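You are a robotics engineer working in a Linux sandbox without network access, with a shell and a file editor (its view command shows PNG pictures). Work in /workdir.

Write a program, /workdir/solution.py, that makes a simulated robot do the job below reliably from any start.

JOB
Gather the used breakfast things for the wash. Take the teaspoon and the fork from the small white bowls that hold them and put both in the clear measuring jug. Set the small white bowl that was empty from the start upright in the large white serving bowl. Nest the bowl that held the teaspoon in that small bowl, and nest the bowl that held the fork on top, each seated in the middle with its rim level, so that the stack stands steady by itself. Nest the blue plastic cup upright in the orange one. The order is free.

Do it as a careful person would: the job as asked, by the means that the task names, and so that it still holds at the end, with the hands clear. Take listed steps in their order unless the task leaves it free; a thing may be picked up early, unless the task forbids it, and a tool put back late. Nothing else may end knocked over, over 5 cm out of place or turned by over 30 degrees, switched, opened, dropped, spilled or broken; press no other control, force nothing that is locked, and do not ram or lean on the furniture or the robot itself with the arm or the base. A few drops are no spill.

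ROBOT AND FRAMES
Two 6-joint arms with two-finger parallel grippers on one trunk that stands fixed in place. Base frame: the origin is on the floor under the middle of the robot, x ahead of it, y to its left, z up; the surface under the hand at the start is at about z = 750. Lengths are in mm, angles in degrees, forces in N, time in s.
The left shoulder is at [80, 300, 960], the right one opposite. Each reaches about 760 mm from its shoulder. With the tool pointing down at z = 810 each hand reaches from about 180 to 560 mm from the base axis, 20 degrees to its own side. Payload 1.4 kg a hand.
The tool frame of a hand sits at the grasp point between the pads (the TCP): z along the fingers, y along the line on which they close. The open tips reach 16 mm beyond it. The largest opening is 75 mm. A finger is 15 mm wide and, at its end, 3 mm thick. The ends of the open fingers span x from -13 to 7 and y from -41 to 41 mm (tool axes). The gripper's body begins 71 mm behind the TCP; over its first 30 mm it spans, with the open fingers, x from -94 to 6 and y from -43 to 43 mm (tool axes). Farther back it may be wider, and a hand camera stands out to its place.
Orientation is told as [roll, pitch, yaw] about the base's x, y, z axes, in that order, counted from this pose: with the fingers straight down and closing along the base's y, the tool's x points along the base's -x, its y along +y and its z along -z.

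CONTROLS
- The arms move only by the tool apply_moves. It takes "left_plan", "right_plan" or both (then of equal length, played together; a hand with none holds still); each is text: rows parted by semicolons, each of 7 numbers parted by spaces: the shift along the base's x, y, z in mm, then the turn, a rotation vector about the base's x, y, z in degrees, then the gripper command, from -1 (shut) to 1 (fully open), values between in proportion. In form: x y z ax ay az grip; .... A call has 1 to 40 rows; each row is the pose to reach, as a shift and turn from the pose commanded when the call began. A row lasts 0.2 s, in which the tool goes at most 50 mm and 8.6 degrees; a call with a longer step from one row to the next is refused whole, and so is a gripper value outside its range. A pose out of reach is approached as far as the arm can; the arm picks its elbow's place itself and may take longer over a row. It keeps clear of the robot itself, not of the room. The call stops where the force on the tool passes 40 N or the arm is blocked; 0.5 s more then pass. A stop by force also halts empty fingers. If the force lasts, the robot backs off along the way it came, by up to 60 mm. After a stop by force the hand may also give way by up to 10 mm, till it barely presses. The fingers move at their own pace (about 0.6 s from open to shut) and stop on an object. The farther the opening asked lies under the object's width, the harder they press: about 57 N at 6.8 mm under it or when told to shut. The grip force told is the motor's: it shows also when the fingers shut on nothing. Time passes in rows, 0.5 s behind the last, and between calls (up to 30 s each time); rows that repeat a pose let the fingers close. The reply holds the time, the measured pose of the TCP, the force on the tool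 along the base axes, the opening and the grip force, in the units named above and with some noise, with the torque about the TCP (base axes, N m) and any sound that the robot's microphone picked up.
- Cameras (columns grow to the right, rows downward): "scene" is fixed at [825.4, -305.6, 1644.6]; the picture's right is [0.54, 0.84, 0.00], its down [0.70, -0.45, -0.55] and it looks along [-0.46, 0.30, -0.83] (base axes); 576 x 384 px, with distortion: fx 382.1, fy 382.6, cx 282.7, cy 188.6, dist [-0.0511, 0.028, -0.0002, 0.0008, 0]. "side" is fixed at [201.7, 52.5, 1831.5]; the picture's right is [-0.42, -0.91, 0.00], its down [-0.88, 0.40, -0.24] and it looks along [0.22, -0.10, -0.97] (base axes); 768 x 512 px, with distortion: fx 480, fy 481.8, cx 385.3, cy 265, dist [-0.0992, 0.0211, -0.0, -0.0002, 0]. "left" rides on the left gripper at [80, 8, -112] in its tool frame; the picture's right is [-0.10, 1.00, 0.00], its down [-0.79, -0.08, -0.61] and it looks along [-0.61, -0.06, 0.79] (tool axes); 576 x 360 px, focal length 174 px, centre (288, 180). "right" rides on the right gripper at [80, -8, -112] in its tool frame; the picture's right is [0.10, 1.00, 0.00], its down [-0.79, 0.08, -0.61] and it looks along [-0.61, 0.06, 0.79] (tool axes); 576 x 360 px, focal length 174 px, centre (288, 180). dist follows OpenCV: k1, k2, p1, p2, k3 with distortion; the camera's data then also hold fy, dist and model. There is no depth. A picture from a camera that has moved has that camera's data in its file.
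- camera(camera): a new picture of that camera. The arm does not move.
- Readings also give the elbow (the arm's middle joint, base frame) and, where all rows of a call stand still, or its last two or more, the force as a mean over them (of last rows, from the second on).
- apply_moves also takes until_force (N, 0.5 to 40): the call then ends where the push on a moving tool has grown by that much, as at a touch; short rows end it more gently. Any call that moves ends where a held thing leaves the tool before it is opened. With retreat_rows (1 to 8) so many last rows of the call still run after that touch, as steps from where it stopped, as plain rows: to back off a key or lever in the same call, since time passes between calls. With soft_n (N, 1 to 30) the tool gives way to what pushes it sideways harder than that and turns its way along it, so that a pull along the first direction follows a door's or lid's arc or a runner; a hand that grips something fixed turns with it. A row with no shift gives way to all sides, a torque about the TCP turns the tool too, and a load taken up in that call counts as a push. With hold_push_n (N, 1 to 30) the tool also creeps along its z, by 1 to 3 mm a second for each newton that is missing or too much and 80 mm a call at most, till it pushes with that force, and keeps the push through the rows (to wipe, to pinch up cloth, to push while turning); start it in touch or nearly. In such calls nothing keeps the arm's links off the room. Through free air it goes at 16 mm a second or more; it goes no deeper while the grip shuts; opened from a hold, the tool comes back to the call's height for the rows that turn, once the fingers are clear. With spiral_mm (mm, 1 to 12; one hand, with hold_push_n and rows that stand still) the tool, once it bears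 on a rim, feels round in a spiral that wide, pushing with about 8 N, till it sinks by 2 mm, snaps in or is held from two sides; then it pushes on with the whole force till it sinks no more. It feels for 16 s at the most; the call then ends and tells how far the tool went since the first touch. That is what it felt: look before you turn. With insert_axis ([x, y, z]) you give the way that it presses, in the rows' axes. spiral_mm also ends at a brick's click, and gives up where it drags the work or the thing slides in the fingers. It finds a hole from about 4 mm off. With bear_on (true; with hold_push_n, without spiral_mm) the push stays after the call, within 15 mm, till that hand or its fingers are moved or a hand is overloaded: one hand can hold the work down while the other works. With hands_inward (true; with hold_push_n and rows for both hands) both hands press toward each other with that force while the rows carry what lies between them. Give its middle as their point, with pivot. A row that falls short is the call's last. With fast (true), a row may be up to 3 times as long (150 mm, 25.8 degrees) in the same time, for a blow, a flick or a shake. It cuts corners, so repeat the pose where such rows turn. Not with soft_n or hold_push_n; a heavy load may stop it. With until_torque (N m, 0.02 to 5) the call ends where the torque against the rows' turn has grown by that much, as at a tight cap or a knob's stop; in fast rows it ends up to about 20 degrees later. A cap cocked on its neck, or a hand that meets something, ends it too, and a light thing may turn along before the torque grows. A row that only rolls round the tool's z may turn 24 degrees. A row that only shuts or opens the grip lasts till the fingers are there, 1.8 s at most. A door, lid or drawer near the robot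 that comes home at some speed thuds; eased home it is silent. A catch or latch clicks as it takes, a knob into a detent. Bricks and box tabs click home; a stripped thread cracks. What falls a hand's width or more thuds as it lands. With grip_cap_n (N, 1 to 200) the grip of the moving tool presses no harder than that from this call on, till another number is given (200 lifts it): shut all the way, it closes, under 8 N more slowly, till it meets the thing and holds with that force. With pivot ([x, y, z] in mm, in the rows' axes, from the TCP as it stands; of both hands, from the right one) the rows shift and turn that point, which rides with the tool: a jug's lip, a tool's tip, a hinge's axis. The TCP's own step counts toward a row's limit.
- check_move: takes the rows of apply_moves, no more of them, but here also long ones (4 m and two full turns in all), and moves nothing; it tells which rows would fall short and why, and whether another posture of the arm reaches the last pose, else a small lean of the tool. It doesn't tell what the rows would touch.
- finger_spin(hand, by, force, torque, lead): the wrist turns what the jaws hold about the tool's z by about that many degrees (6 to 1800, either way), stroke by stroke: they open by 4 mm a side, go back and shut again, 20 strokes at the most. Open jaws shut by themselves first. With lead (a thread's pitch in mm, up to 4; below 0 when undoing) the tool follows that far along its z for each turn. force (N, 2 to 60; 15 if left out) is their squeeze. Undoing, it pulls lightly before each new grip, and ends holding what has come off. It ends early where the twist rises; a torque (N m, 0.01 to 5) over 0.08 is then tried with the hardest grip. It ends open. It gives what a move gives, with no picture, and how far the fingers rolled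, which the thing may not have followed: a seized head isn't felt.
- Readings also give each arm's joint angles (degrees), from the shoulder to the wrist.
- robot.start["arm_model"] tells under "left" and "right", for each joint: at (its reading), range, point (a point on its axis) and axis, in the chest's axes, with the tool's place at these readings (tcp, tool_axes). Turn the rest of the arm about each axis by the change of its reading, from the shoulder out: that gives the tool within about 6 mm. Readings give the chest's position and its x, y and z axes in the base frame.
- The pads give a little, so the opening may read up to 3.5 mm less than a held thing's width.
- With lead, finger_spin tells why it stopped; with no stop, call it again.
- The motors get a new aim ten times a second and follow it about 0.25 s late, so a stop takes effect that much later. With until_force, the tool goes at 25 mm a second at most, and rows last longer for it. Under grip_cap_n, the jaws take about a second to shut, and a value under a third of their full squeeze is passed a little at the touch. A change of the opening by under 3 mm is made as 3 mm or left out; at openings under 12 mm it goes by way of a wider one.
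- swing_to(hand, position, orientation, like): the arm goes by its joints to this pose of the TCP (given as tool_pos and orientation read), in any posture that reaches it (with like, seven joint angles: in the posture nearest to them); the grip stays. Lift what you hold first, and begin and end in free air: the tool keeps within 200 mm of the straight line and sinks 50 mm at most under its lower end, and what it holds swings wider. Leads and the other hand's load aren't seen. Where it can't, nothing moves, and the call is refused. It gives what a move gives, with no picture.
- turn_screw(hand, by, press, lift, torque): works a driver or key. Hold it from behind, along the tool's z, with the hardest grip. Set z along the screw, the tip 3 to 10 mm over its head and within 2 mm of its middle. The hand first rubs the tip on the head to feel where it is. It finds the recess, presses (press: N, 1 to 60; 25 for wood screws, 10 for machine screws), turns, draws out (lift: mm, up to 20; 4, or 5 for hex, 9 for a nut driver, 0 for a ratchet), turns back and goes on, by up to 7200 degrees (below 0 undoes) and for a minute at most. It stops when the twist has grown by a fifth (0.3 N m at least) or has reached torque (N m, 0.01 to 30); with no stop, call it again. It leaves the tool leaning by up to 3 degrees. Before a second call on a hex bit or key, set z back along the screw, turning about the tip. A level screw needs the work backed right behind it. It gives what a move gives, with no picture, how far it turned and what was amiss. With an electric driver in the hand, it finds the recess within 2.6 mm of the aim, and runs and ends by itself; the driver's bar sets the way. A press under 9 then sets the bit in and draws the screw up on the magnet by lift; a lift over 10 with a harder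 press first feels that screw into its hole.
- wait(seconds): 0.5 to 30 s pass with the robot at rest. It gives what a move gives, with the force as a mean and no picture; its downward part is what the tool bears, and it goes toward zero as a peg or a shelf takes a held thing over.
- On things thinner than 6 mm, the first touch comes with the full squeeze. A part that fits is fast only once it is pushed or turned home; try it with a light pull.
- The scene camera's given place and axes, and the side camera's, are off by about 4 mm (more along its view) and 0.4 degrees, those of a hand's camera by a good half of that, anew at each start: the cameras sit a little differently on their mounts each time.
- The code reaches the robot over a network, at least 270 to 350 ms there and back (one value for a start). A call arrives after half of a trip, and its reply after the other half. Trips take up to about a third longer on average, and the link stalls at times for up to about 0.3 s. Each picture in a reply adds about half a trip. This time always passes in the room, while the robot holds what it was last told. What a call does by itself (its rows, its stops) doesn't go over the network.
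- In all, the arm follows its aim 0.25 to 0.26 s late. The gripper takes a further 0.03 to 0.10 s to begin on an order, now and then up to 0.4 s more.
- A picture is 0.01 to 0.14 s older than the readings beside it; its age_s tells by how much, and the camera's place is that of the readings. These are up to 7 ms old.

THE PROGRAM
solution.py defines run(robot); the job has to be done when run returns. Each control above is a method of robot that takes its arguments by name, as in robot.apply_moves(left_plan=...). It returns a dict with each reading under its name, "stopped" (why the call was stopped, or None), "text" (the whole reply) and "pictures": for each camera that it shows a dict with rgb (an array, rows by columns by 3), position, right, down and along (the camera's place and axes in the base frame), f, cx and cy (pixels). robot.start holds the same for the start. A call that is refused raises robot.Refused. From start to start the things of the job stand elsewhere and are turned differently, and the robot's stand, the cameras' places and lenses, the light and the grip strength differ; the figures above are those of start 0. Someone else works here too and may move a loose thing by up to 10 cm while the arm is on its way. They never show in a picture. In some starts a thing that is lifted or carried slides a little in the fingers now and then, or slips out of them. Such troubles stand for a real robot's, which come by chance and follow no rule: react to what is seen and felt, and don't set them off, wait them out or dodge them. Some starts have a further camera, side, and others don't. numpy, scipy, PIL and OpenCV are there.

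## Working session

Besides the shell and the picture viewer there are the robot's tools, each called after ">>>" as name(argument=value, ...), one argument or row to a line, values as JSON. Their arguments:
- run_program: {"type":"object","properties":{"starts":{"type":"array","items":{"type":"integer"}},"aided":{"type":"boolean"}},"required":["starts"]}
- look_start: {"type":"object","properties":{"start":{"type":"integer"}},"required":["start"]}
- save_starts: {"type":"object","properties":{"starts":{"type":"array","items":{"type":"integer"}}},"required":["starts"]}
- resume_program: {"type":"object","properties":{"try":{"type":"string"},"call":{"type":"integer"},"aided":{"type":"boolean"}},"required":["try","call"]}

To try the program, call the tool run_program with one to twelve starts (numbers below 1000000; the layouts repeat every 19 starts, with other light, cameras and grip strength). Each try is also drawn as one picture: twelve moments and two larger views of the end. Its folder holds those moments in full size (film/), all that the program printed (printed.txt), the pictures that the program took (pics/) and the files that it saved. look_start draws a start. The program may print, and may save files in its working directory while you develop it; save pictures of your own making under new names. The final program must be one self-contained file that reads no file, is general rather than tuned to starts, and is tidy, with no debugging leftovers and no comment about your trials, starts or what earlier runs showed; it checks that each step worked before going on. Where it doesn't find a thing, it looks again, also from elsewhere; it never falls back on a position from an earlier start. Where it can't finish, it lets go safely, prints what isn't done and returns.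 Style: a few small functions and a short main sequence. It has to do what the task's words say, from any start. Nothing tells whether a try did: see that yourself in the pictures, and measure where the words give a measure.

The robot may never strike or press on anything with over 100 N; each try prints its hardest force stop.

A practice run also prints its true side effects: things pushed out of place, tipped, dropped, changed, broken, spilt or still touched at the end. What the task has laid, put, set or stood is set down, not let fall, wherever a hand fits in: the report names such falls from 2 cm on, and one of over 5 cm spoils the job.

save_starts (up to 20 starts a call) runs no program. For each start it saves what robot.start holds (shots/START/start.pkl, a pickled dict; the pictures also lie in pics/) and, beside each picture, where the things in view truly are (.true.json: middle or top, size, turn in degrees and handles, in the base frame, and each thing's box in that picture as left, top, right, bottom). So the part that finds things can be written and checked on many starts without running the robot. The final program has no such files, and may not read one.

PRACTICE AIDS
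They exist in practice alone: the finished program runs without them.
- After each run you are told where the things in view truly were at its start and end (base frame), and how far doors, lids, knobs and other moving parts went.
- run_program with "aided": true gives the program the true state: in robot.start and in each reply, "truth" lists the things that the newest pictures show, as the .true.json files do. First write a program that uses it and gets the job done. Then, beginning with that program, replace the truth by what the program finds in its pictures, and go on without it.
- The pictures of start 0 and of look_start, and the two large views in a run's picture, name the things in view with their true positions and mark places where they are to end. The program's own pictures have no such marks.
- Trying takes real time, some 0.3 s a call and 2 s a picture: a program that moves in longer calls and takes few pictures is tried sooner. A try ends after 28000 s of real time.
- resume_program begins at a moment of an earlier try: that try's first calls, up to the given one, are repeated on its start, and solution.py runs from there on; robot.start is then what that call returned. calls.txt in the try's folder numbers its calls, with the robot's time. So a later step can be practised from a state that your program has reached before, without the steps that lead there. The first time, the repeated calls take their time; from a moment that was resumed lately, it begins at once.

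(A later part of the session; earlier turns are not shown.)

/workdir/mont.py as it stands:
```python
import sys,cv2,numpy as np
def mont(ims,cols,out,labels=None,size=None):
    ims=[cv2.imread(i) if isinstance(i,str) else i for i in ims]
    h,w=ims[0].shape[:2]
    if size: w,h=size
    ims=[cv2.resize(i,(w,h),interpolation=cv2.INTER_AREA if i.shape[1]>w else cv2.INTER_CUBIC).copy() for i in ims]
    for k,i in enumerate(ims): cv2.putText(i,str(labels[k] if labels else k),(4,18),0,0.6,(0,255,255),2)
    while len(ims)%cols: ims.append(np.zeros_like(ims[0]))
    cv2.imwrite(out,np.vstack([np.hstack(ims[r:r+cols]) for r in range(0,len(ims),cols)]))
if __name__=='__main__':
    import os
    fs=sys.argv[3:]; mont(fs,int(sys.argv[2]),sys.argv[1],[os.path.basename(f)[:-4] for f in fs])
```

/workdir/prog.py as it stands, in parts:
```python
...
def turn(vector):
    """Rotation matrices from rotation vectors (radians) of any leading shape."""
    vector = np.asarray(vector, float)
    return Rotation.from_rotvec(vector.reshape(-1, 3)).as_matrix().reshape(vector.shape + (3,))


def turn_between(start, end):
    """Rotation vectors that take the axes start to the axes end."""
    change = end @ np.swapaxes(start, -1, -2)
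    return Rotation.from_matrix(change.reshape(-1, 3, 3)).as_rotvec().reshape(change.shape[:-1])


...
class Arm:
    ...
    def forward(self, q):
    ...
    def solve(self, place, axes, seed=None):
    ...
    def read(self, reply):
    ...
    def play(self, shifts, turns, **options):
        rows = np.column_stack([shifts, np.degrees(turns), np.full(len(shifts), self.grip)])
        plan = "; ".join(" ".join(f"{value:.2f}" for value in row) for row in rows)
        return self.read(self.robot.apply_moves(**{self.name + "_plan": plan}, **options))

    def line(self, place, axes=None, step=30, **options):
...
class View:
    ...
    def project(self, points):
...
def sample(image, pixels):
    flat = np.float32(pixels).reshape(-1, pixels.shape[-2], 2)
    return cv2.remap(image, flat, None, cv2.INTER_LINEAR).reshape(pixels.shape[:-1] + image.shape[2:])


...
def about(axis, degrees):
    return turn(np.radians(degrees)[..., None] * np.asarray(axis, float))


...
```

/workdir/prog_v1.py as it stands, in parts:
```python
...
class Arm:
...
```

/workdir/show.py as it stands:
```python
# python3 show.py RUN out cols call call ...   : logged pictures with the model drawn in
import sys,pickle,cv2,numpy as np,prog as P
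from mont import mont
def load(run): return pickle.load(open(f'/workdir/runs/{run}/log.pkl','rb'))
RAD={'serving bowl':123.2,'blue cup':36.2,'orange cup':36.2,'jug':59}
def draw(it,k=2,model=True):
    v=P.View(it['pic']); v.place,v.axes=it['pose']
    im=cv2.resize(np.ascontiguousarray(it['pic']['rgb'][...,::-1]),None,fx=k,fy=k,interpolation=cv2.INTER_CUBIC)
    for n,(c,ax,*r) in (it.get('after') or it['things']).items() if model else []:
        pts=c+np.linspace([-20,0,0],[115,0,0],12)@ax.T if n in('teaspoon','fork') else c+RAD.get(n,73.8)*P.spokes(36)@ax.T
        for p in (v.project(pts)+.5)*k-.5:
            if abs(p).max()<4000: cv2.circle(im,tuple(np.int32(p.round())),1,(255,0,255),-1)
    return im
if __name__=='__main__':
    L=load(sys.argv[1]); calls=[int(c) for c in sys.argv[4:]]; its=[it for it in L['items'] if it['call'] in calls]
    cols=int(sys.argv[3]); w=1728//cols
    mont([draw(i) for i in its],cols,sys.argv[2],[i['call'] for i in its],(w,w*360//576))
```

```bash
cd /workdir && cat > an11.py <<'E'
import pickle,sys
from vis1 import *
np.set_printoptions(precision=2,suppress=True,linewidth=200,sign=' ',floatmode='fixed')
class R: pass
L=pickle.load(open(f'runs/{sys.argv[1]}/log.pkl','rb')); r=R(); r.start=L['start']; arm=Arm(r,sys.argv[2])
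p,ax,_=arm.forward(arm.q); qc=arm.q.copy(); lag=np.zeros(6)
for call,k,rep in L['moves']:
    if arm.name+'_plan' not in k: continue
    row=np.array(k[arm.name+'_plan'].split(';')[-1].split(),float); p=p+row[:3]; ax=turn(np.radians(row[3:6]))@ax
    q0=arm.q; arm.read(rep); qn=arm.solve(p,ax,arm.q)[0]
    if rep['stopped']: p,ax,_=arm.forward(arm.q+lag); qn=arm.q+lag
    lag=qn-arm.q
    print(call,'S' if rep['stopped'] else ' ','dq',np.degrees(arm.q-q0).round(1).tolist(),'\t lag',np.degrees(lag),'F',arm.force.round().astype(int)); qc=qn
E
python3 an11.py 013_start2 left | expand -t 56
```

```text
1   dq [-0.2, -21.3, 2.9, -0.9, -0.4, -0.3]              lag [-0.05 -0.15 -0.64  0.09 -0.19  0.05] F [ 3 -1 -1]
7   dq [-17.8, -18.1, 6.6, 16.1, -1.4, 0.3]              lag [ 0.02 -0.19  0.27  0.06 -0.08 -0.10] F [ 2 -1  0]
85   dq [50.6, 18.8, 11.0, -25.9, 15.4, -9.8]            lag [ 0.50  0.31 -0.44  0.08  0.18 -0.29] F [-5  4 -2]
87   dq [2.9, 3.3, 10.3, -13.9, 0.3, 1.1]                lag [ 0.34  0.65  0.12  0.12  0.13  0.25] F [ 1  2  3]
89   dq [-1.2, 4.7, 2.4, -6.1, -0.0, -0.4]               lag [-0.12  0.44  0.02 -0.17 -0.41 -0.32] F [-2  1  0]
91   dq [-1.4, 2.5, 0.5, -4.1, -0.6, -1.1]               lag [-0.30  0.81  0.12 -0.32 -0.62 -0.71] F [-2  0  3]
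93   dq [-0.2, -0.1, 0.3, -0.2, 0.3, -0.5]               lag [-0.09  0.90 -0.18 -0.11 -0.95 -0.17] F [-1  1  3]
94   dq [0.1, -4.2, -3.9, 10.6, -2.0, 0.3]               lag [-0.15 -1.05 -0.97  0.13  1.10 -0.47] F [ 1  0 -6]
96   dq [0.0, -6.9, -12.6, 19.7, -0.1, 0.1]              lag [-0.16 -0.67 -1.62  0.28  1.16 -0.59] F [ 0  0 -6]
97   dq [-15.4, 48.8, -75.4, 20.5, -3.4, -15.2]          lag [-0.03  0.08 -2.16 -0.10  1.66 -0.77] F [ 3 -2 -2]
99   dq [0.1, -1.8, 13.0, -11.3, 2.4, -0.9]              lag [ 0.02 -1.73 -1.44 -0.28  2.79 -0.64] F [16 -5 -2]
101   dq [-0.5, -4.1, 16.9, -15.9, -0.4, -0.0]           lag [-0.20 -2.14 -0.55 -1.45  1.78 -0.43] F [13 -5 -3]
103   dq [-0.2, 3.0, -1.0, -0.8, 0.1, 0.0]               lag [-0.21 -0.69 -0.85 -1.55  2.44 -0.70] F [-11   3  -4]
105 S dq [-0.1, 0.4, 0.9, -0.6, -1.9, 0.4]               lag [-0.21 -0.69 -0.85 -1.55  2.44 -0.70] F [-1 -1 -2]
107   dq [-0.0, 0.0, -0.0, -0.1, 0.4, 0.0]               lag [-0.18 -0.72 -0.81 -1.47  2.02 -0.73] F [-1  0  0]
108   dq [0.4, -3.5, 0.1, 2.3, 1.0, 0.2]                 lag [ 0.07 -0.88 -0.91 -0.01  1.27 -0.27] F [-1  2 -1]
109   dq [0.1, -0.6, -12.5, 13.6, 0.3, -0.0]             lag [-0.00 -0.81 -1.24 -0.27  1.00 -0.26] F [-3  1 -3]
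111   dq [13.7, -42.0, 61.8, -23.2, -9.7, 87.7]          lag [ 0.25  0.46 -2.42  2.05  1.08  0.44] F [ 3 -2  0]
113   dq [-0.1, 2.1, 11.5, -13.5, -1.8, 0.3]             lag [ 0.07  1.25 -2.55  2.49  1.13  0.42] F [ 0 -1  3]
115   dq [-0.2, 6.4, 0.2, -5.4, 0.0, 0.4]                lag [-0.27  1.15 -2.60  2.72  1.08  0.05] F [-1  0  1]
117   dq [-0.5, 4.0, -0.0, -3.5, -0.1, -0.2]             lag [-0.21  0.86 -2.64  2.62  0.99 -0.25] F [-2  1  2]
119   dq [-0.1, -0.0, -0.3, 0.6, -0.3, -0.0]             lag [-0.15  0.90 -2.37  2.03  1.33 -0.21] F [-2  0  2]
120   dq [-0.2, -4.2, -3.3, 11.7, 0.5, -0.4]             lag [ 0.00 -0.70 -3.82  0.90  0.81  0.15] F [ 0 -1 -5]
122   dq [0.0, -5.2, -9.1, 14.4, 0.2, -0.0]              lag [-0.02 -0.61 -4.19  1.05  0.62  0.15] F [ 1  0 -6]
123   dq [-36.7, 42.5, -66.5, 22.6, -12.5, -34.8]        lag [ 0.14  1.97 -7.36  1.59 -1.26  0.48] F [-10  -2  -6]
125   dq [-1.0, -0.9, 7.6, -7.8, -1.2, -1.5]             lag [ 0.19 -0.02 -5.10  1.34 -1.06  0.73] F [15  2 -1]
127   dq [-0.1, 0.3, -0.5, 0.4, -1.3, 0.4]               lag [ 0.20  1.09 -5.32  1.33 -1.28  1.03] F [-3 -1 -4]
129   dq [-0.1, 1.0, 5.7, -6.5, -0.1, -0.1]              lag [ 0.33  0.76 -4.18  0.75 -1.27  1.24] F [ 7  1 -2]
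131 S dq [0.0, 0.2, 1.4, -0.6, 1.5, -0.4]                lag [ 0.33  0.76 -4.18  0.75 -1.27  1.24] F [-3 -1 -1]
133   dq [0.0, 0.1, -0.1, -0.5, -0.8, 0.0]               lag [ 0.29  0.70 -4.11  1.21 -0.49  1.20] F [ 3  0  0]
134   dq [-0.7, -2.8, -0.3, 3.5, -0.4, -0.1]             lag [ 0.19  0.47 -4.71  1.83 -0.30  0.55] F [ 1  0 -1]
135   dq [-0.2, -0.3, -13.6, 13.8, -0.1, -0.2]           lag [ 0.35  2.72 -8.36  3.31 -0.21  0.70] F [-7 -2 -3]
137   dq [60.4, -9.5, 18.5, -14.4, 21.5, 56.2]           lag [-0.05  1.83 -4.02  1.62  1.65  0.09] F [-5  8 -2]
139   dq [0.6, 1.4, 12.6, -11.9, 0.0, 0.9]               lag [-0.17  1.50 -3.11  1.68  1.25  0.05] F [ 1 -1  2]
141   dq [-0.0, 4.2, 0.3, -3.3, -0.2, 0.1]               lag [-0.61  1.19 -3.66  1.93  0.90 -0.54] F [-6  8  0]
143   dq [-1.0, 2.6, -1.7, -1.6, -0.5, -0.6]             lag [-0.51  1.07 -3.25  1.69  0.92 -0.75] F [-2  1  2]
145   dq [0.0, 0.0, -0.1, 0.4, -0.1, -0.3]               lag [-0.53  1.05 -3.17  1.26  1.07 -0.45] F [-4  4  1]
146   dq [-0.0, -0.2, -3.8, 9.6, -0.0, -0.1]             lag [-0.50 -1.72 -4.61 -0.02  1.11 -0.32] F [ 0 -1 -6]
148   dq [-0.1, -1.8, -17.0, 18.5, -0.0, -0.3]           lag [-0.35 -0.67 -5.76  0.42  1.12 -0.03] F [-3  3 -6]
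149   dq [-58.9, 10.1, -25.1, 12.0, -19.8, -54.8]        lag [  0.26   6.88 -17.40   6.32  -2.32   1.04] F [-10  -2  -5]
151   dq [-0.5, -3.0, 16.4, -10.8, -0.3, -1.8]           lag [ 0.10 -0.49 -6.48  0.95 -2.75  1.07] F [ 1  0 -5]
153   dq [-0.2, -2.1, 1.5, -1.7, -0.5, -0.2]             lag [ 0.24 -0.10 -6.36  0.88 -2.34  1.24] F [14  2 -1]
155   dq [0.1, -1.0, 7.9, -6.8, 0.2, 0.0]                lag [ 0.30 -0.29 -5.59  0.62 -2.09  1.27] F [ 8  2 -3]
157 S dq [0.0, 0.2, 1.8, -1.1, 1.4, -0.1]                lag [ 0.30 -0.29 -5.59  0.62 -2.09  1.27] F [-2 -1 -2]
159   dq [0.0, -0.1, -0.5, -0.4, -0.6, 0.1]              lag [ 0.26 -0.21 -5.11  0.99 -1.51  1.20] F [ 4  2  0]
160   dq [-0.5, -1.7, -1.5, 4.2, -0.3, -0.3]             lag [ 0.04 -0.55 -6.44  1.86 -1.52  0.74] F [-2 -1 -3]
161   dq [-0.1, 1.1, -19.2, 16.6, -0.1, -0.1]            lag [  0.12  10.11 -23.71   9.74  -1.43   0.84] F [-12  -3  -5]
163   dq [-9.8, -60.4, 66.2, -3.6, 12.6, -24.9]          lag [-0.04  1.49 -6.78  2.49 -2.20 -0.48] F [ 4  0  3]
```

```bash
cd /workdir && cat > solution.py <<'E'
import sys; sys.path.insert(0,'/workdir')
import numpy as np, prog_v1 as P
np.set_printoptions(precision=2,suppress=True,linewidth=200,sign=' ',floatmode='fixed')
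def run(robot):
    f=open('dbg.txt','w')
    for name,sy in(('left',1),('right',-1)):
        arm=P.Arm(robot,name)
        for place,tilt in(([380,300*sy,960],-10),([640,280*sy,990],-45)):
            arm.line(np.array(place,float),P.about([0,1,0],tilt)@P.TOOL_DOWN)
            for d in (3,3,-3,-1,1,1,.4,.4,-.4,-.4,-.4,-.4,-.4,-.4,-.4):
                q=arm.q; p,a,_=arm.forward(q); p2,a2,_=arm.forward(q+np.radians(d)*np.array([1,1,-1,1,1,1]))
                sh=np.arange(1,4)[:,None]/3
                arm.play(sh*(p2-p),sh*P.turn_between(a,a2))
                print(name,tilt,f'{d:5.1f}',np.degrees(arm.q-q)*[1,1,-1,1,1,1]-d,arm.force,file=f)
E
```

```text
(no output)
```

>>> run_program(
  starts=[0,7,8],
  aided=true,
)

```text
start 0: the program ran to its end; ended at 94 s after 64 calls; force stops 0; side effects: none; picture: runs/014_start0/film.png
truly, at the start (base frame, mm): teaspoon middle [330.0, 29.0, 814.0], turned -90.0 degrees; measuring jug middle [510.0, -45.0, 822.0], turned -90.0 degrees; fork middle [350.0, -180.0, 828.0], turned -90.0 degrees; cereal bowl middle [330.0, 240.0, 784.0], turned -90.0 degrees; serving bowl middle [550.0, 250.0, 800.0], turned -90.0 degrees; cereal bowl middle [330.0, 30.0, 784.0], turned -90.0 degrees; cereal bowl top [330.0, 240.0, 758.0], turned -90.0 degrees; cereal bowl middle [350.0, -180.0, 784.0], turned -90.0 degrees; bowl top [330.0, 30.0, 758.0], turned -90.0 degrees; plastic cup middle [485.0, -213.0, 800.0], turned -89.0 degrees; plastic beaker top [586.0, -235.0, 754.0], turned 167.0 degrees; plastic cup middle [586.0, -235.0, 800.0], turned 167.0 degrees; tumbler middle [560.0, -475.0, 796.0], turned -90.0 degrees; tumbler middle [572.0, -568.0, 796.0], turned -90.0 degrees; microfibre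 cloth middle [665.0, 64.0, 768.0], its own corners [[556.0, 96.0, 755.0], [665.0, 60.0, 753.0], [713.0, 23.0, 753.0], [667.0, 60.0, 791.0]], 31% lying open; hanging loop middle [704.0, -4.0, 753.0]
truly, at the end (base frame, mm): teaspoon middle [330.0, 29.0, 814.0], turned -90.0 degrees; measuring jug middle [510.0, -45.0, 822.0], turned -90.0 degrees; fork middle [350.0, -180.0, 828.0], turned -90.0 degrees; cereal bowl middle [330.0, 240.0, 784.0], turned -90.0 degrees; serving bowl middle [550.0, 250.0, 800.0], turned -90.0 degrees; cereal bowl middle [330.0, 30.0, 784.0], turned -90.0 degrees; cereal bowl top [330.0, 240.0, 758.0], turned -90.0 degrees; cereal bowl middle [350.0, -180.0, 784.0], turned -90.0 degrees; bowl top [330.0, 30.0, 758.0], turned -90.0 degrees; plastic cup middle [485.0, -213.0, 800.0], turned -89.0 degrees; plastic beaker top [586.0, -235.0, 754.0], turned 167.0 degrees; plastic cup middle [586.0, -235.0, 800.0], turned 167.0 degrees; microfibre cloth middle [665.0, 64.0, 768.0], its own corners [[556.0, 96.0, 755.0], [665.0, 60.0, 753.0], [713.0, 23.0, 753.0], [667.0, 60.0, 791.0]], 31% lying open; large soup plate middle [834.0, -176.0, 777.0], turned 40.0 degrees; large soup plate middle [834.0, -176.0, 769.0], turned -80.0 degrees; tumbler middle [560.0, -475.0, 796.0], turned -90.0 degrees

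start 7: the program ran to its end; ended at 99 s after 64 calls; force stops 0; side effects: none; picture: runs/014_start7/film.png
truly, at the start (base frame, mm): teaspoon middle [380.0, 79.0, 814.0], turned -90.0 degrees; measuring jug middle [560.0, 5.0, 822.0], turned -90.0 degrees; fork middle [400.0, -130.0, 828.0], turned -90.0 degrees; cereal bowl middle [380.0, 290.0, 784.0], turned -90.0 degrees; serving bowl middle [600.0, 300.0, 800.0], turned -90.0 degrees; cereal bowl middle [380.0, 80.0, 784.0], turned -90.0 degrees; cereal bowl top [380.0, 290.0, 758.0], turned -90.0 degrees; cereal bowl middle [400.0, -130.0, 784.0], turned -90.0 degrees; bowl top [380.0, 80.0, 758.0], turned -90.0 degrees; plastic cup middle [541.0, -255.0, 800.0], turned -136.0 degrees; plastic beaker top [657.0, -161.0, 754.0], turned 110.0 degrees; tumbler middle [610.0, -425.0, 796.0], turned -90.0 degrees; plastic cup middle [657.0, -161.0, 800.0], turned 110.0 degrees; tumbler middle [622.0, -518.0, 796.0], turned -90.0 degrees; microfibre cloth middle [715.0, 114.0, 768.0], its own corners [[606.0, 146.0, 755.0], [715.0, 110.0, 753.0], [763.0, 73.0, 753.0], [717.0, 110.0, 791.0]], 31% lying open
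truly, at the end (base frame, mm): teaspoon middle [380.0, 79.0, 814.0], turned -90.0 degrees; measuring jug middle [560.0, 5.0, 822.0], turned -90.0 degrees; fork middle [400.0, -130.0, 828.0], turned -90.0 degrees; cereal bowl middle [380.0, 290.0, 784.0], turned -90.0 degrees; serving bowl middle [600.0, 300.0, 800.0], turned -90.0 degrees; cereal bowl middle [380.0, 80.0, 784.0], turned -90.0 degrees; cereal bowl top [380.0, 290.0, 758.0], turned -90.0 degrees; cereal bowl middle [400.0, -130.0, 784.0], turned -90.0 degrees; bowl top [380.0, 80.0, 758.0], turned -90.0 degrees; plastic cup middle [541.0, -255.0, 800.0], turned -136.0 degrees; plastic beaker top [657.0, -161.0, 754.0], turned 110.0 degrees; plastic cup middle [657.0, -161.0, 800.0], turned 110.0 degrees; tumbler middle [610.0, -425.0, 796.0], turned -90.0 degrees; microfibre cloth middle [715.0, 114.0, 768.0], its own corners [[606.0, 146.0, 755.0], [715.0, 110.0, 753.0], [763.0, 73.0, 753.0], [717.0, 110.0, 791.0]], 31% lying open; large soup plate middle [890.0, 210.0, 769.0], turned 160.0 degrees; tumbler middle [622.0, -518.0, 796.0], turned -90.0 degrees

start 8: the program ran to its end; ended at 99 s after 64 calls; force stops 0; side effects: none; picture: runs/014_start8/film.png
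truly, at the start (base frame, mm): teaspoon middle [330.0, -71.0, 814.0], turned -90.0 degrees; measuring jug middle [504.0, -192.0, 822.0], turned -89.0 degrees; fork middle [350.0, -280.0, 828.0], turned -90.0 degrees; cereal bowl middle [330.0, 140.0, 784.0], turned -90.0 degrees; serving bowl middle [550.0, 150.0, 800.0], turned -90.0 degrees; cereal bowl middle [330.0, -70.0, 784.0], turned -90.0 degrees; cereal bowl top [330.0, 140.0, 758.0], turned -90.0 degrees; cereal bowl middle [350.0, -280.0, 784.0], turned -90.0 degrees; bowl top [330.0, -70.0, 758.0], turned -90.0 degrees; plastic cup middle [485.0, -414.0, 800.0], turned -116.0 degrees; plastic beaker top [607.0, -338.0, 754.0], turned -98.0 degrees; plastic cup middle [607.0, -338.0, 800.0], turned -98.0 degrees; tumbler middle [560.0, -575.0, 796.0], turned -90.0 degrees; hanging loop middle [704.0, -104.0, 753.0]; microfibre cloth middle [665.0, -36.0, 768.0], its own corners [[556.0, -4.0, 755.0], [665.0, -40.0, 753.0], [713.0, -77.0, 753.0], [667.0, -40.0, 791.0]], 31% lying open; tumbler middle [572.0, -668.0, 796.0], turned -90.0 degrees
truly, at the end (base frame, mm): teaspoon middle [330.0, -71.0, 814.0], turned -90.0 degrees; measuring jug middle [504.0, -192.0, 822.0], turned -89.0 degrees; fork middle [350.0, -280.0, 828.0], turned -90.0 degrees; cereal bowl middle [330.0, 140.0, 784.0], turned -90.0 degrees; serving bowl middle [550.0, 150.0, 800.0], turned -90.0 degrees; cereal bowl middle [330.0, -70.0, 784.0], turned -90.0 degrees; cereal bowl top [330.0, 140.0, 758.0], turned -90.0 degrees; cereal bowl middle [350.0, -280.0, 784.0], turned -90.0 degrees; bowl top [330.0, -70.0, 758.0], turned -90.0 degrees; plastic cup middle [485.0, -414.0, 800.0], turned -116.0 degrees; plastic beaker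 top [607.0, -338.0, 754.0], turned -98.0 degrees; plastic cup middle [607.0, -338.0, 800.0], turned -98.0 degrees; large soup plate middle [834.0, -276.0, 777.0], turned 40.0 degrees; hanging loop middle [704.0, -104.0, 753.0]; large soup plate middle [834.0, -276.0, 769.0], turned -80.0 degrees; microfibre cloth middle [665.0, -36.0, 768.0], its own corners [[556.0, -4.0, 755.0], [665.0, -40.0, 753.0], [713.0, -77.0, 753.0], [667.0, -40.0, 791.0]], 31% lying open
```

```bash
cd /workdir && head -45 runs/014_start0/dbg.txt | cut -c1-90; for s in 7 8; do echo; grep -E " (-3.0|1.0) " runs/014_start$s/dbg.txt| cut -c1-90; done
```

```text
left -10   3.0 [-0.30 -1.09 -0.54 -0.14 -0.56 -0.42] [ 2.10  0.60  0.00]
left -10   3.0 [-0.02 -0.03 -0.39 -0.24 -0.00 -0.09] [-6.40  1.60 -2.90]
left -10  -3.0 [ 0.55  1.29  0.82  0.71  0.94  0.93] [ 7.20 -0.20  2.10]
left -10  -1.0 [-0.22 -0.30 -0.04 -0.27 -0.20 -0.42] [ 7.00 -2.00  2.60]
left -10   1.0 [-0.53 -0.85 -0.38 -0.21 -0.68 -0.73] [-0.90  0.50 -0.20]
left -10   1.0 [ 0.06 -0.22  0.17  0.28 -0.30  0.16] [-2.00  0.90  0.00]
left -10   0.4 [ 0.02  0.18 -0.06 -0.06  0.23  0.22] [-4.20  1.00 -1.80]
left -10   0.4 [ 0.25 -0.16 -0.26 -0.13  0.21 -0.04] [-3.50  1.60 -1.50]
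left -10  -0.4 [ 0.23  0.43  0.47  0.43  0.40  0.43] [-2.00  0.00 -0.10]
left -10  -0.4 [ 0.24  0.37  0.41  0.22  0.31  0.34] [ 2.20 -0.30  1.20]
left -10  -0.4 [-0.08  0.35  0.35  0.36 -0.02  0.22] [ 0.10 -1.00  1.10]
left -10  -0.4 [ 0.07  0.23 -0.15 -0.35  0.15 -0.33] [ 3.20 -1.30  0.90]
left -10  -0.4 [-0.43 -0.08 -0.21 -0.09 -0.42  0.06] [ 3.60  0.60  1.30]
left -10  -0.4 [ 0.23  0.11  0.16  0.22  0.16 -0.07] [ 1.10 -0.60 -0.80]
left -10  -0.4 [-0.12  0.37  0.42  0.31 -0.07 -0.22] [ 3.00 -2.10  0.30]
left -45   3.0 [-0.24  0.46  1.09 -0.36 -0.63 -0.51] [ 1.80 -0.20  2.10]
left -45   3.0 [ 0.01  0.20 -0.36 -0.65 -0.20  0.07] [-5.80  1.10 -1.10]
left -45  -3.0 [ 0.35  2.24  1.66  1.66  0.68  0.57] [ 0.40 -1.10 -1.10]
left -45  -1.0 [ 0.06 -0.67 -0.81 -0.50  0.30  0.14] [13.20 -1.20  3.30]
left -45   1.0 [-0.36 -1.02 -0.97 -0.72 -0.55 -0.81] [-3.70  0.50 -1.10]
left -45   1.0 [ 0.00 -0.73 -0.12 -0.30 -0.02 -0.04] [-11.70   2.10  -3.50]
left -45   0.4 [-0.21 -0.18 -0.36 -0.48 -0.41  0.04] [-4.10  1.30 -0.50]
left -45   0.4 [-0.02  0.45  0.93  0.62 -0.06  0.08] [ 4.30 -0.30  2.80]
left -45  -0.4 [ 0.24  0.54  0.79  0.84  0.27  0.30] [-8.50  0.80 -2.50]
left -45  -0.4 [ 0.26  0.32 -0.14 -0.25  0.46  0.43] [-0.30 -0.10 -0.80]
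left -45  -0.4 [-0.06  0.35 -0.42 -0.39  0.22 -0.24] [ 5.80 -1.50  1.40]
left -45  -0.4 [ 0.21  0.37  0.29  0.31  0.27  0.26] [-1.10 -0.30 -2.60]
left -45  -0.4 [ 0.06 -0.13 -0.53 -0.34  0.03  0.05] [ 4.60 -0.60  0.10]
left -45  -0.4 [-0.04  0.29  0.50  0.47 -0.03 -0.08] [ 4.20 -0.50  1.00]
left -45  -0.4 [-0.15  0.16  0.30  0.29 -0.10 -0.17] [ 3.80 -0.30 -0.90]
right -10   3.0 [-0.28 -1.32 -0.86  0.18 -0.91  0.00] [-6.30 -1.70 -2.30]
right -10   3.0 [ 0.10 -0.28 -0.15 -0.25  0.21 -0.18] [-3.40 -1.30 -0.50]
right -10  -3.0 [ 0.32  1.53  1.08  0.49  0.72  0.70] [ 2.70  0.60  0.40]
right -10  -1.0 [ 0.03  0.14  0.28  0.25  0.04  0.13] [ 3.80 -0.40  1.10]
right -10   1.0 [-0.50 -1.05 -0.99 -0.62 -0.69 -0.80] [ 0.60  0.00 -0.30]
right -10   1.0 [ 0.24 -0.24 -0.14 -0.16  0.12  0.34] [-0.30 -1.60 -1.30]
right -10   0.4 [-0.13  0.25  0.25  0.32 -0.24 -0.32] [ 1.10 -1.20  1.70]
right -10   0.4 [-0.16 -0.06 -0.19 -0.22 -0.41 -0.26] [-3.20 -1.40 -1.70]
right -10  -0.4 [ 0.31  0.37  0.39  0.42  0.40  0.41] [ 5.50  0.00  0.40]
right -10  -0.4 [ 0.17  0.29  0.02 -0.18  0.32  0.37] [ 3.80  0.50  1.60]
right -10  -0.4 [ 0.09  0.44  0.40  0.44  0.36  0.09] [ 1.30  0.90 -0.20]
right -10  -0.4 [-0.14 -0.19 -0.03 -0.07  0.11  0.06] [ 4.10  1.80  0.20]
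right -10  -0.4 [ 0.08 -0.01 -0.02 -0.06  0.14 -0.32] [ 2.50  1.40  0.70]
right -10  -0.4 [-0.19  0.26  0.31  0.31 -0.13  0.11] [ 2.90  0.90  0.70]
right -10  -0.4 [-0.03 -0.32 -0.31 -0.44 -0.15 -0.23] [ 0.00  1.10  1.10]

left -10  -3.0 [ 0.49  1.62  1.29  0.93  0.89  0.57] [ 5.80 -1.50  1.40]
left -10   1.0 [-0.49 -0.98 -1.05 -0.64 -0.67 -0.59] [-1.90  0.40 -1.80]
left -10   1.0 [ 0.07 -0.41  0.03 -0.07 -0.12 -0.13] [-3.10  1.70 -1.00]
left -45  -3.0 [ 0.56  2.01  0.56  0.53  0.95  0.70] [11.70 -1.90  1.80]
left -45   1.0 [-0.56 -1.10 -0.28 -0.26 -0.59 -0.47] [ 1.60  1.00  0.40]
left -45   1.0 [-0.06 -0.92 -1.21 -1.03 -0.32 -0.22] [-7.10  0.70 -1.80]
right -10  -3.0 [ 0.72  1.44  0.96  0.49  0.93  0.70] [ 5.50  0.80  1.20]
right -10   1.0 [-0.50 -0.93 -1.00 -0.45 -0.70 -0.79] [-3.40 -0.20 -1.10]
right -10   1.0 [-0.10 -0.29  0.15 -0.18 -0.21 -0.11] [-1.10 -0.90 -0.40]
right -45  -3.0 [ 0.25  1.83  0.37  0.66  0.58  0.61] [ 5.00  1.90  0.40]
right -45   1.0 [-0.41 -1.19 -0.65 -0.33 -0.54 -0.48] [ 2.40 -0.30  1.30]
right -45   1.0 [ 0.07 -0.77 -0.36 -0.39  0.11 -0.19] [-4.30 -1.60 -0.10]

left -10  -3.0 [ 0.29  1.34  1.02  0.91  0.60  0.67] [ 3.40 -1.00  1.20]
left -10   1.0 [-0.59 -0.78 -0.52 -0.40 -0.54 -0.39] [-3.90 -0.50 -1.60]
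left -10   1.0 [ 0.10 -0.03  0.05 -0.34 -0.15 -0.30] [-3.30  0.80 -1.00]
left -45  -3.0 [ 0.45  1.99  0.70  1.16  0.88  0.36] [ 0.50 -0.50 -1.20]
left -45   1.0 [-0.38 -0.99 -1.00 -1.07 -0.44 -0.18] [ 0.50  0.60 -1.00]
left -45   1.0 [-0.06 -0.63  0.37  0.38 -0.19 -0.50] [-1.10  0.60 -0.60]
right -10  -3.0 [ 0.59  1.61  1.12  0.79  0.92  0.87] [ 3.80  1.30  1.50]
right -10   1.0 [-0.62 -0.87 -0.69 -0.49 -0.64 -0.42] [-3.90 -1.20 -1.40]
right -10   1.0 [ 0.05 -0.37 -0.13 -0.16 -0.13 -0.15] [-3.70 -0.80 -1.80]
right -45  -3.0 [ 0.61  1.69  0.60  0.83  0.79  0.06] [ 14.20   1.70   2.60]
right -45   1.0 [-0.59 -1.04 -0.27 -0.28 -0.41 -0.48] [-10.30  -1.40  -4.40]
right -45   1.0 [ 0.15 -0.86 -0.57 -0.44 -0.21  0.01] [-1.70 -1.00  0.10]
```

```bash
cd /workdir && cat > v1.py <<'E'
import pickle,numpy as np,cv2,prog_v1 as P
from mont import mont
ims=[];lab=[]
for run in ('012_start3','013_start1','013_start2','013_start5','013_start6','013_start4'):
    L=pickle.load(open(f'runs/{run}/log.pkl','rb')); I=L['items']
    for name in('teaspoon','fork'):
        sel=[i for i in I if i['call']<=6][:2]+[i for i in I if i['call'] in ((9,) if name=='teaspoon' else (33,35))][:1]+[i for i in I if i['call']==(5 if name=='teaspoon' else 6)]
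        for it in sel+sel[-1:]*(4-len(sel)):
            v=P.View(it['pic']); v.place,v.axes=it['pose']; c=I[0]['things'][name][0]+[0,-45,0]
            g=np.stack(np.meshgrid(np.arange(-105,105.),np.arange(-105,105.),indexing='ij'),-1); pts=c+np.dstack([g,0*g[...,0]])
            ims.append(P.sample(np.ascontiguousarray(it['pic']['rgb'][...,::-1]),v.project(pts))); lab.append(it['cam'])
mont(ims,8,'viz/a.png',lab)
E
python3 v1.py
```

```text
(no output)
```

View /workdir/viz/a.png

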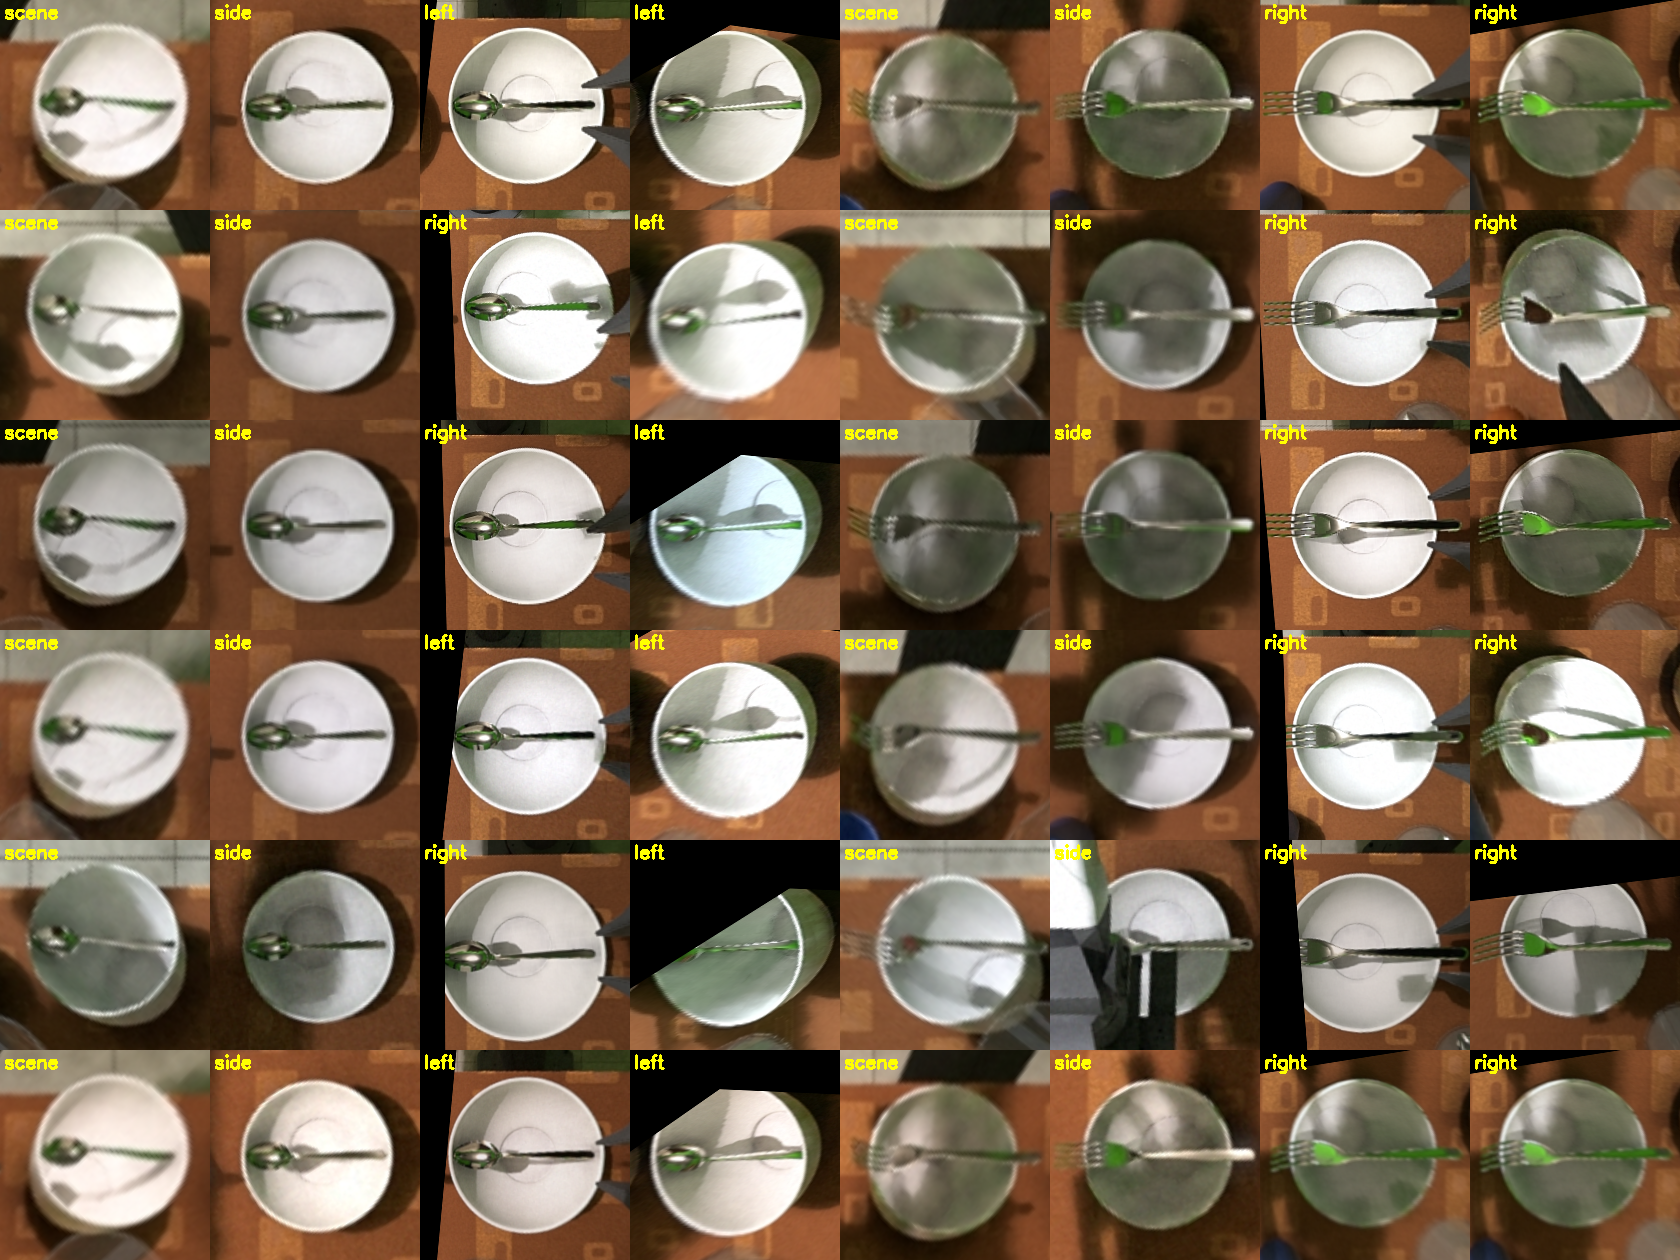

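```bash
cd /workdir && python3 show.py 012_start3 viz/a.png 3 21 23 25 28 46 48 53 57 71 77 100 106 126 132 138; python3 -c "
import pickle,numpy as np
s=pickle.load(open('shots/0/start.pkl','rb')); print(s['arm_model']['left']['range'],s['arm_model']['right']['range'])"
```

```text
[[-148.0, 173.0], [-88.0, 118.0], [0.0, 0.0], [2.0, 175.0], [-88.0, 88.0], [2.0, 178.0], [-118.0, 118.0]] [[-148.0, 173.0], [-88.0, 118.0], [0.0, 0.0], [2.0, 175.0], [-88.0, 88.0], [2.0, 178.0], [-118.0, 118.0]]
```

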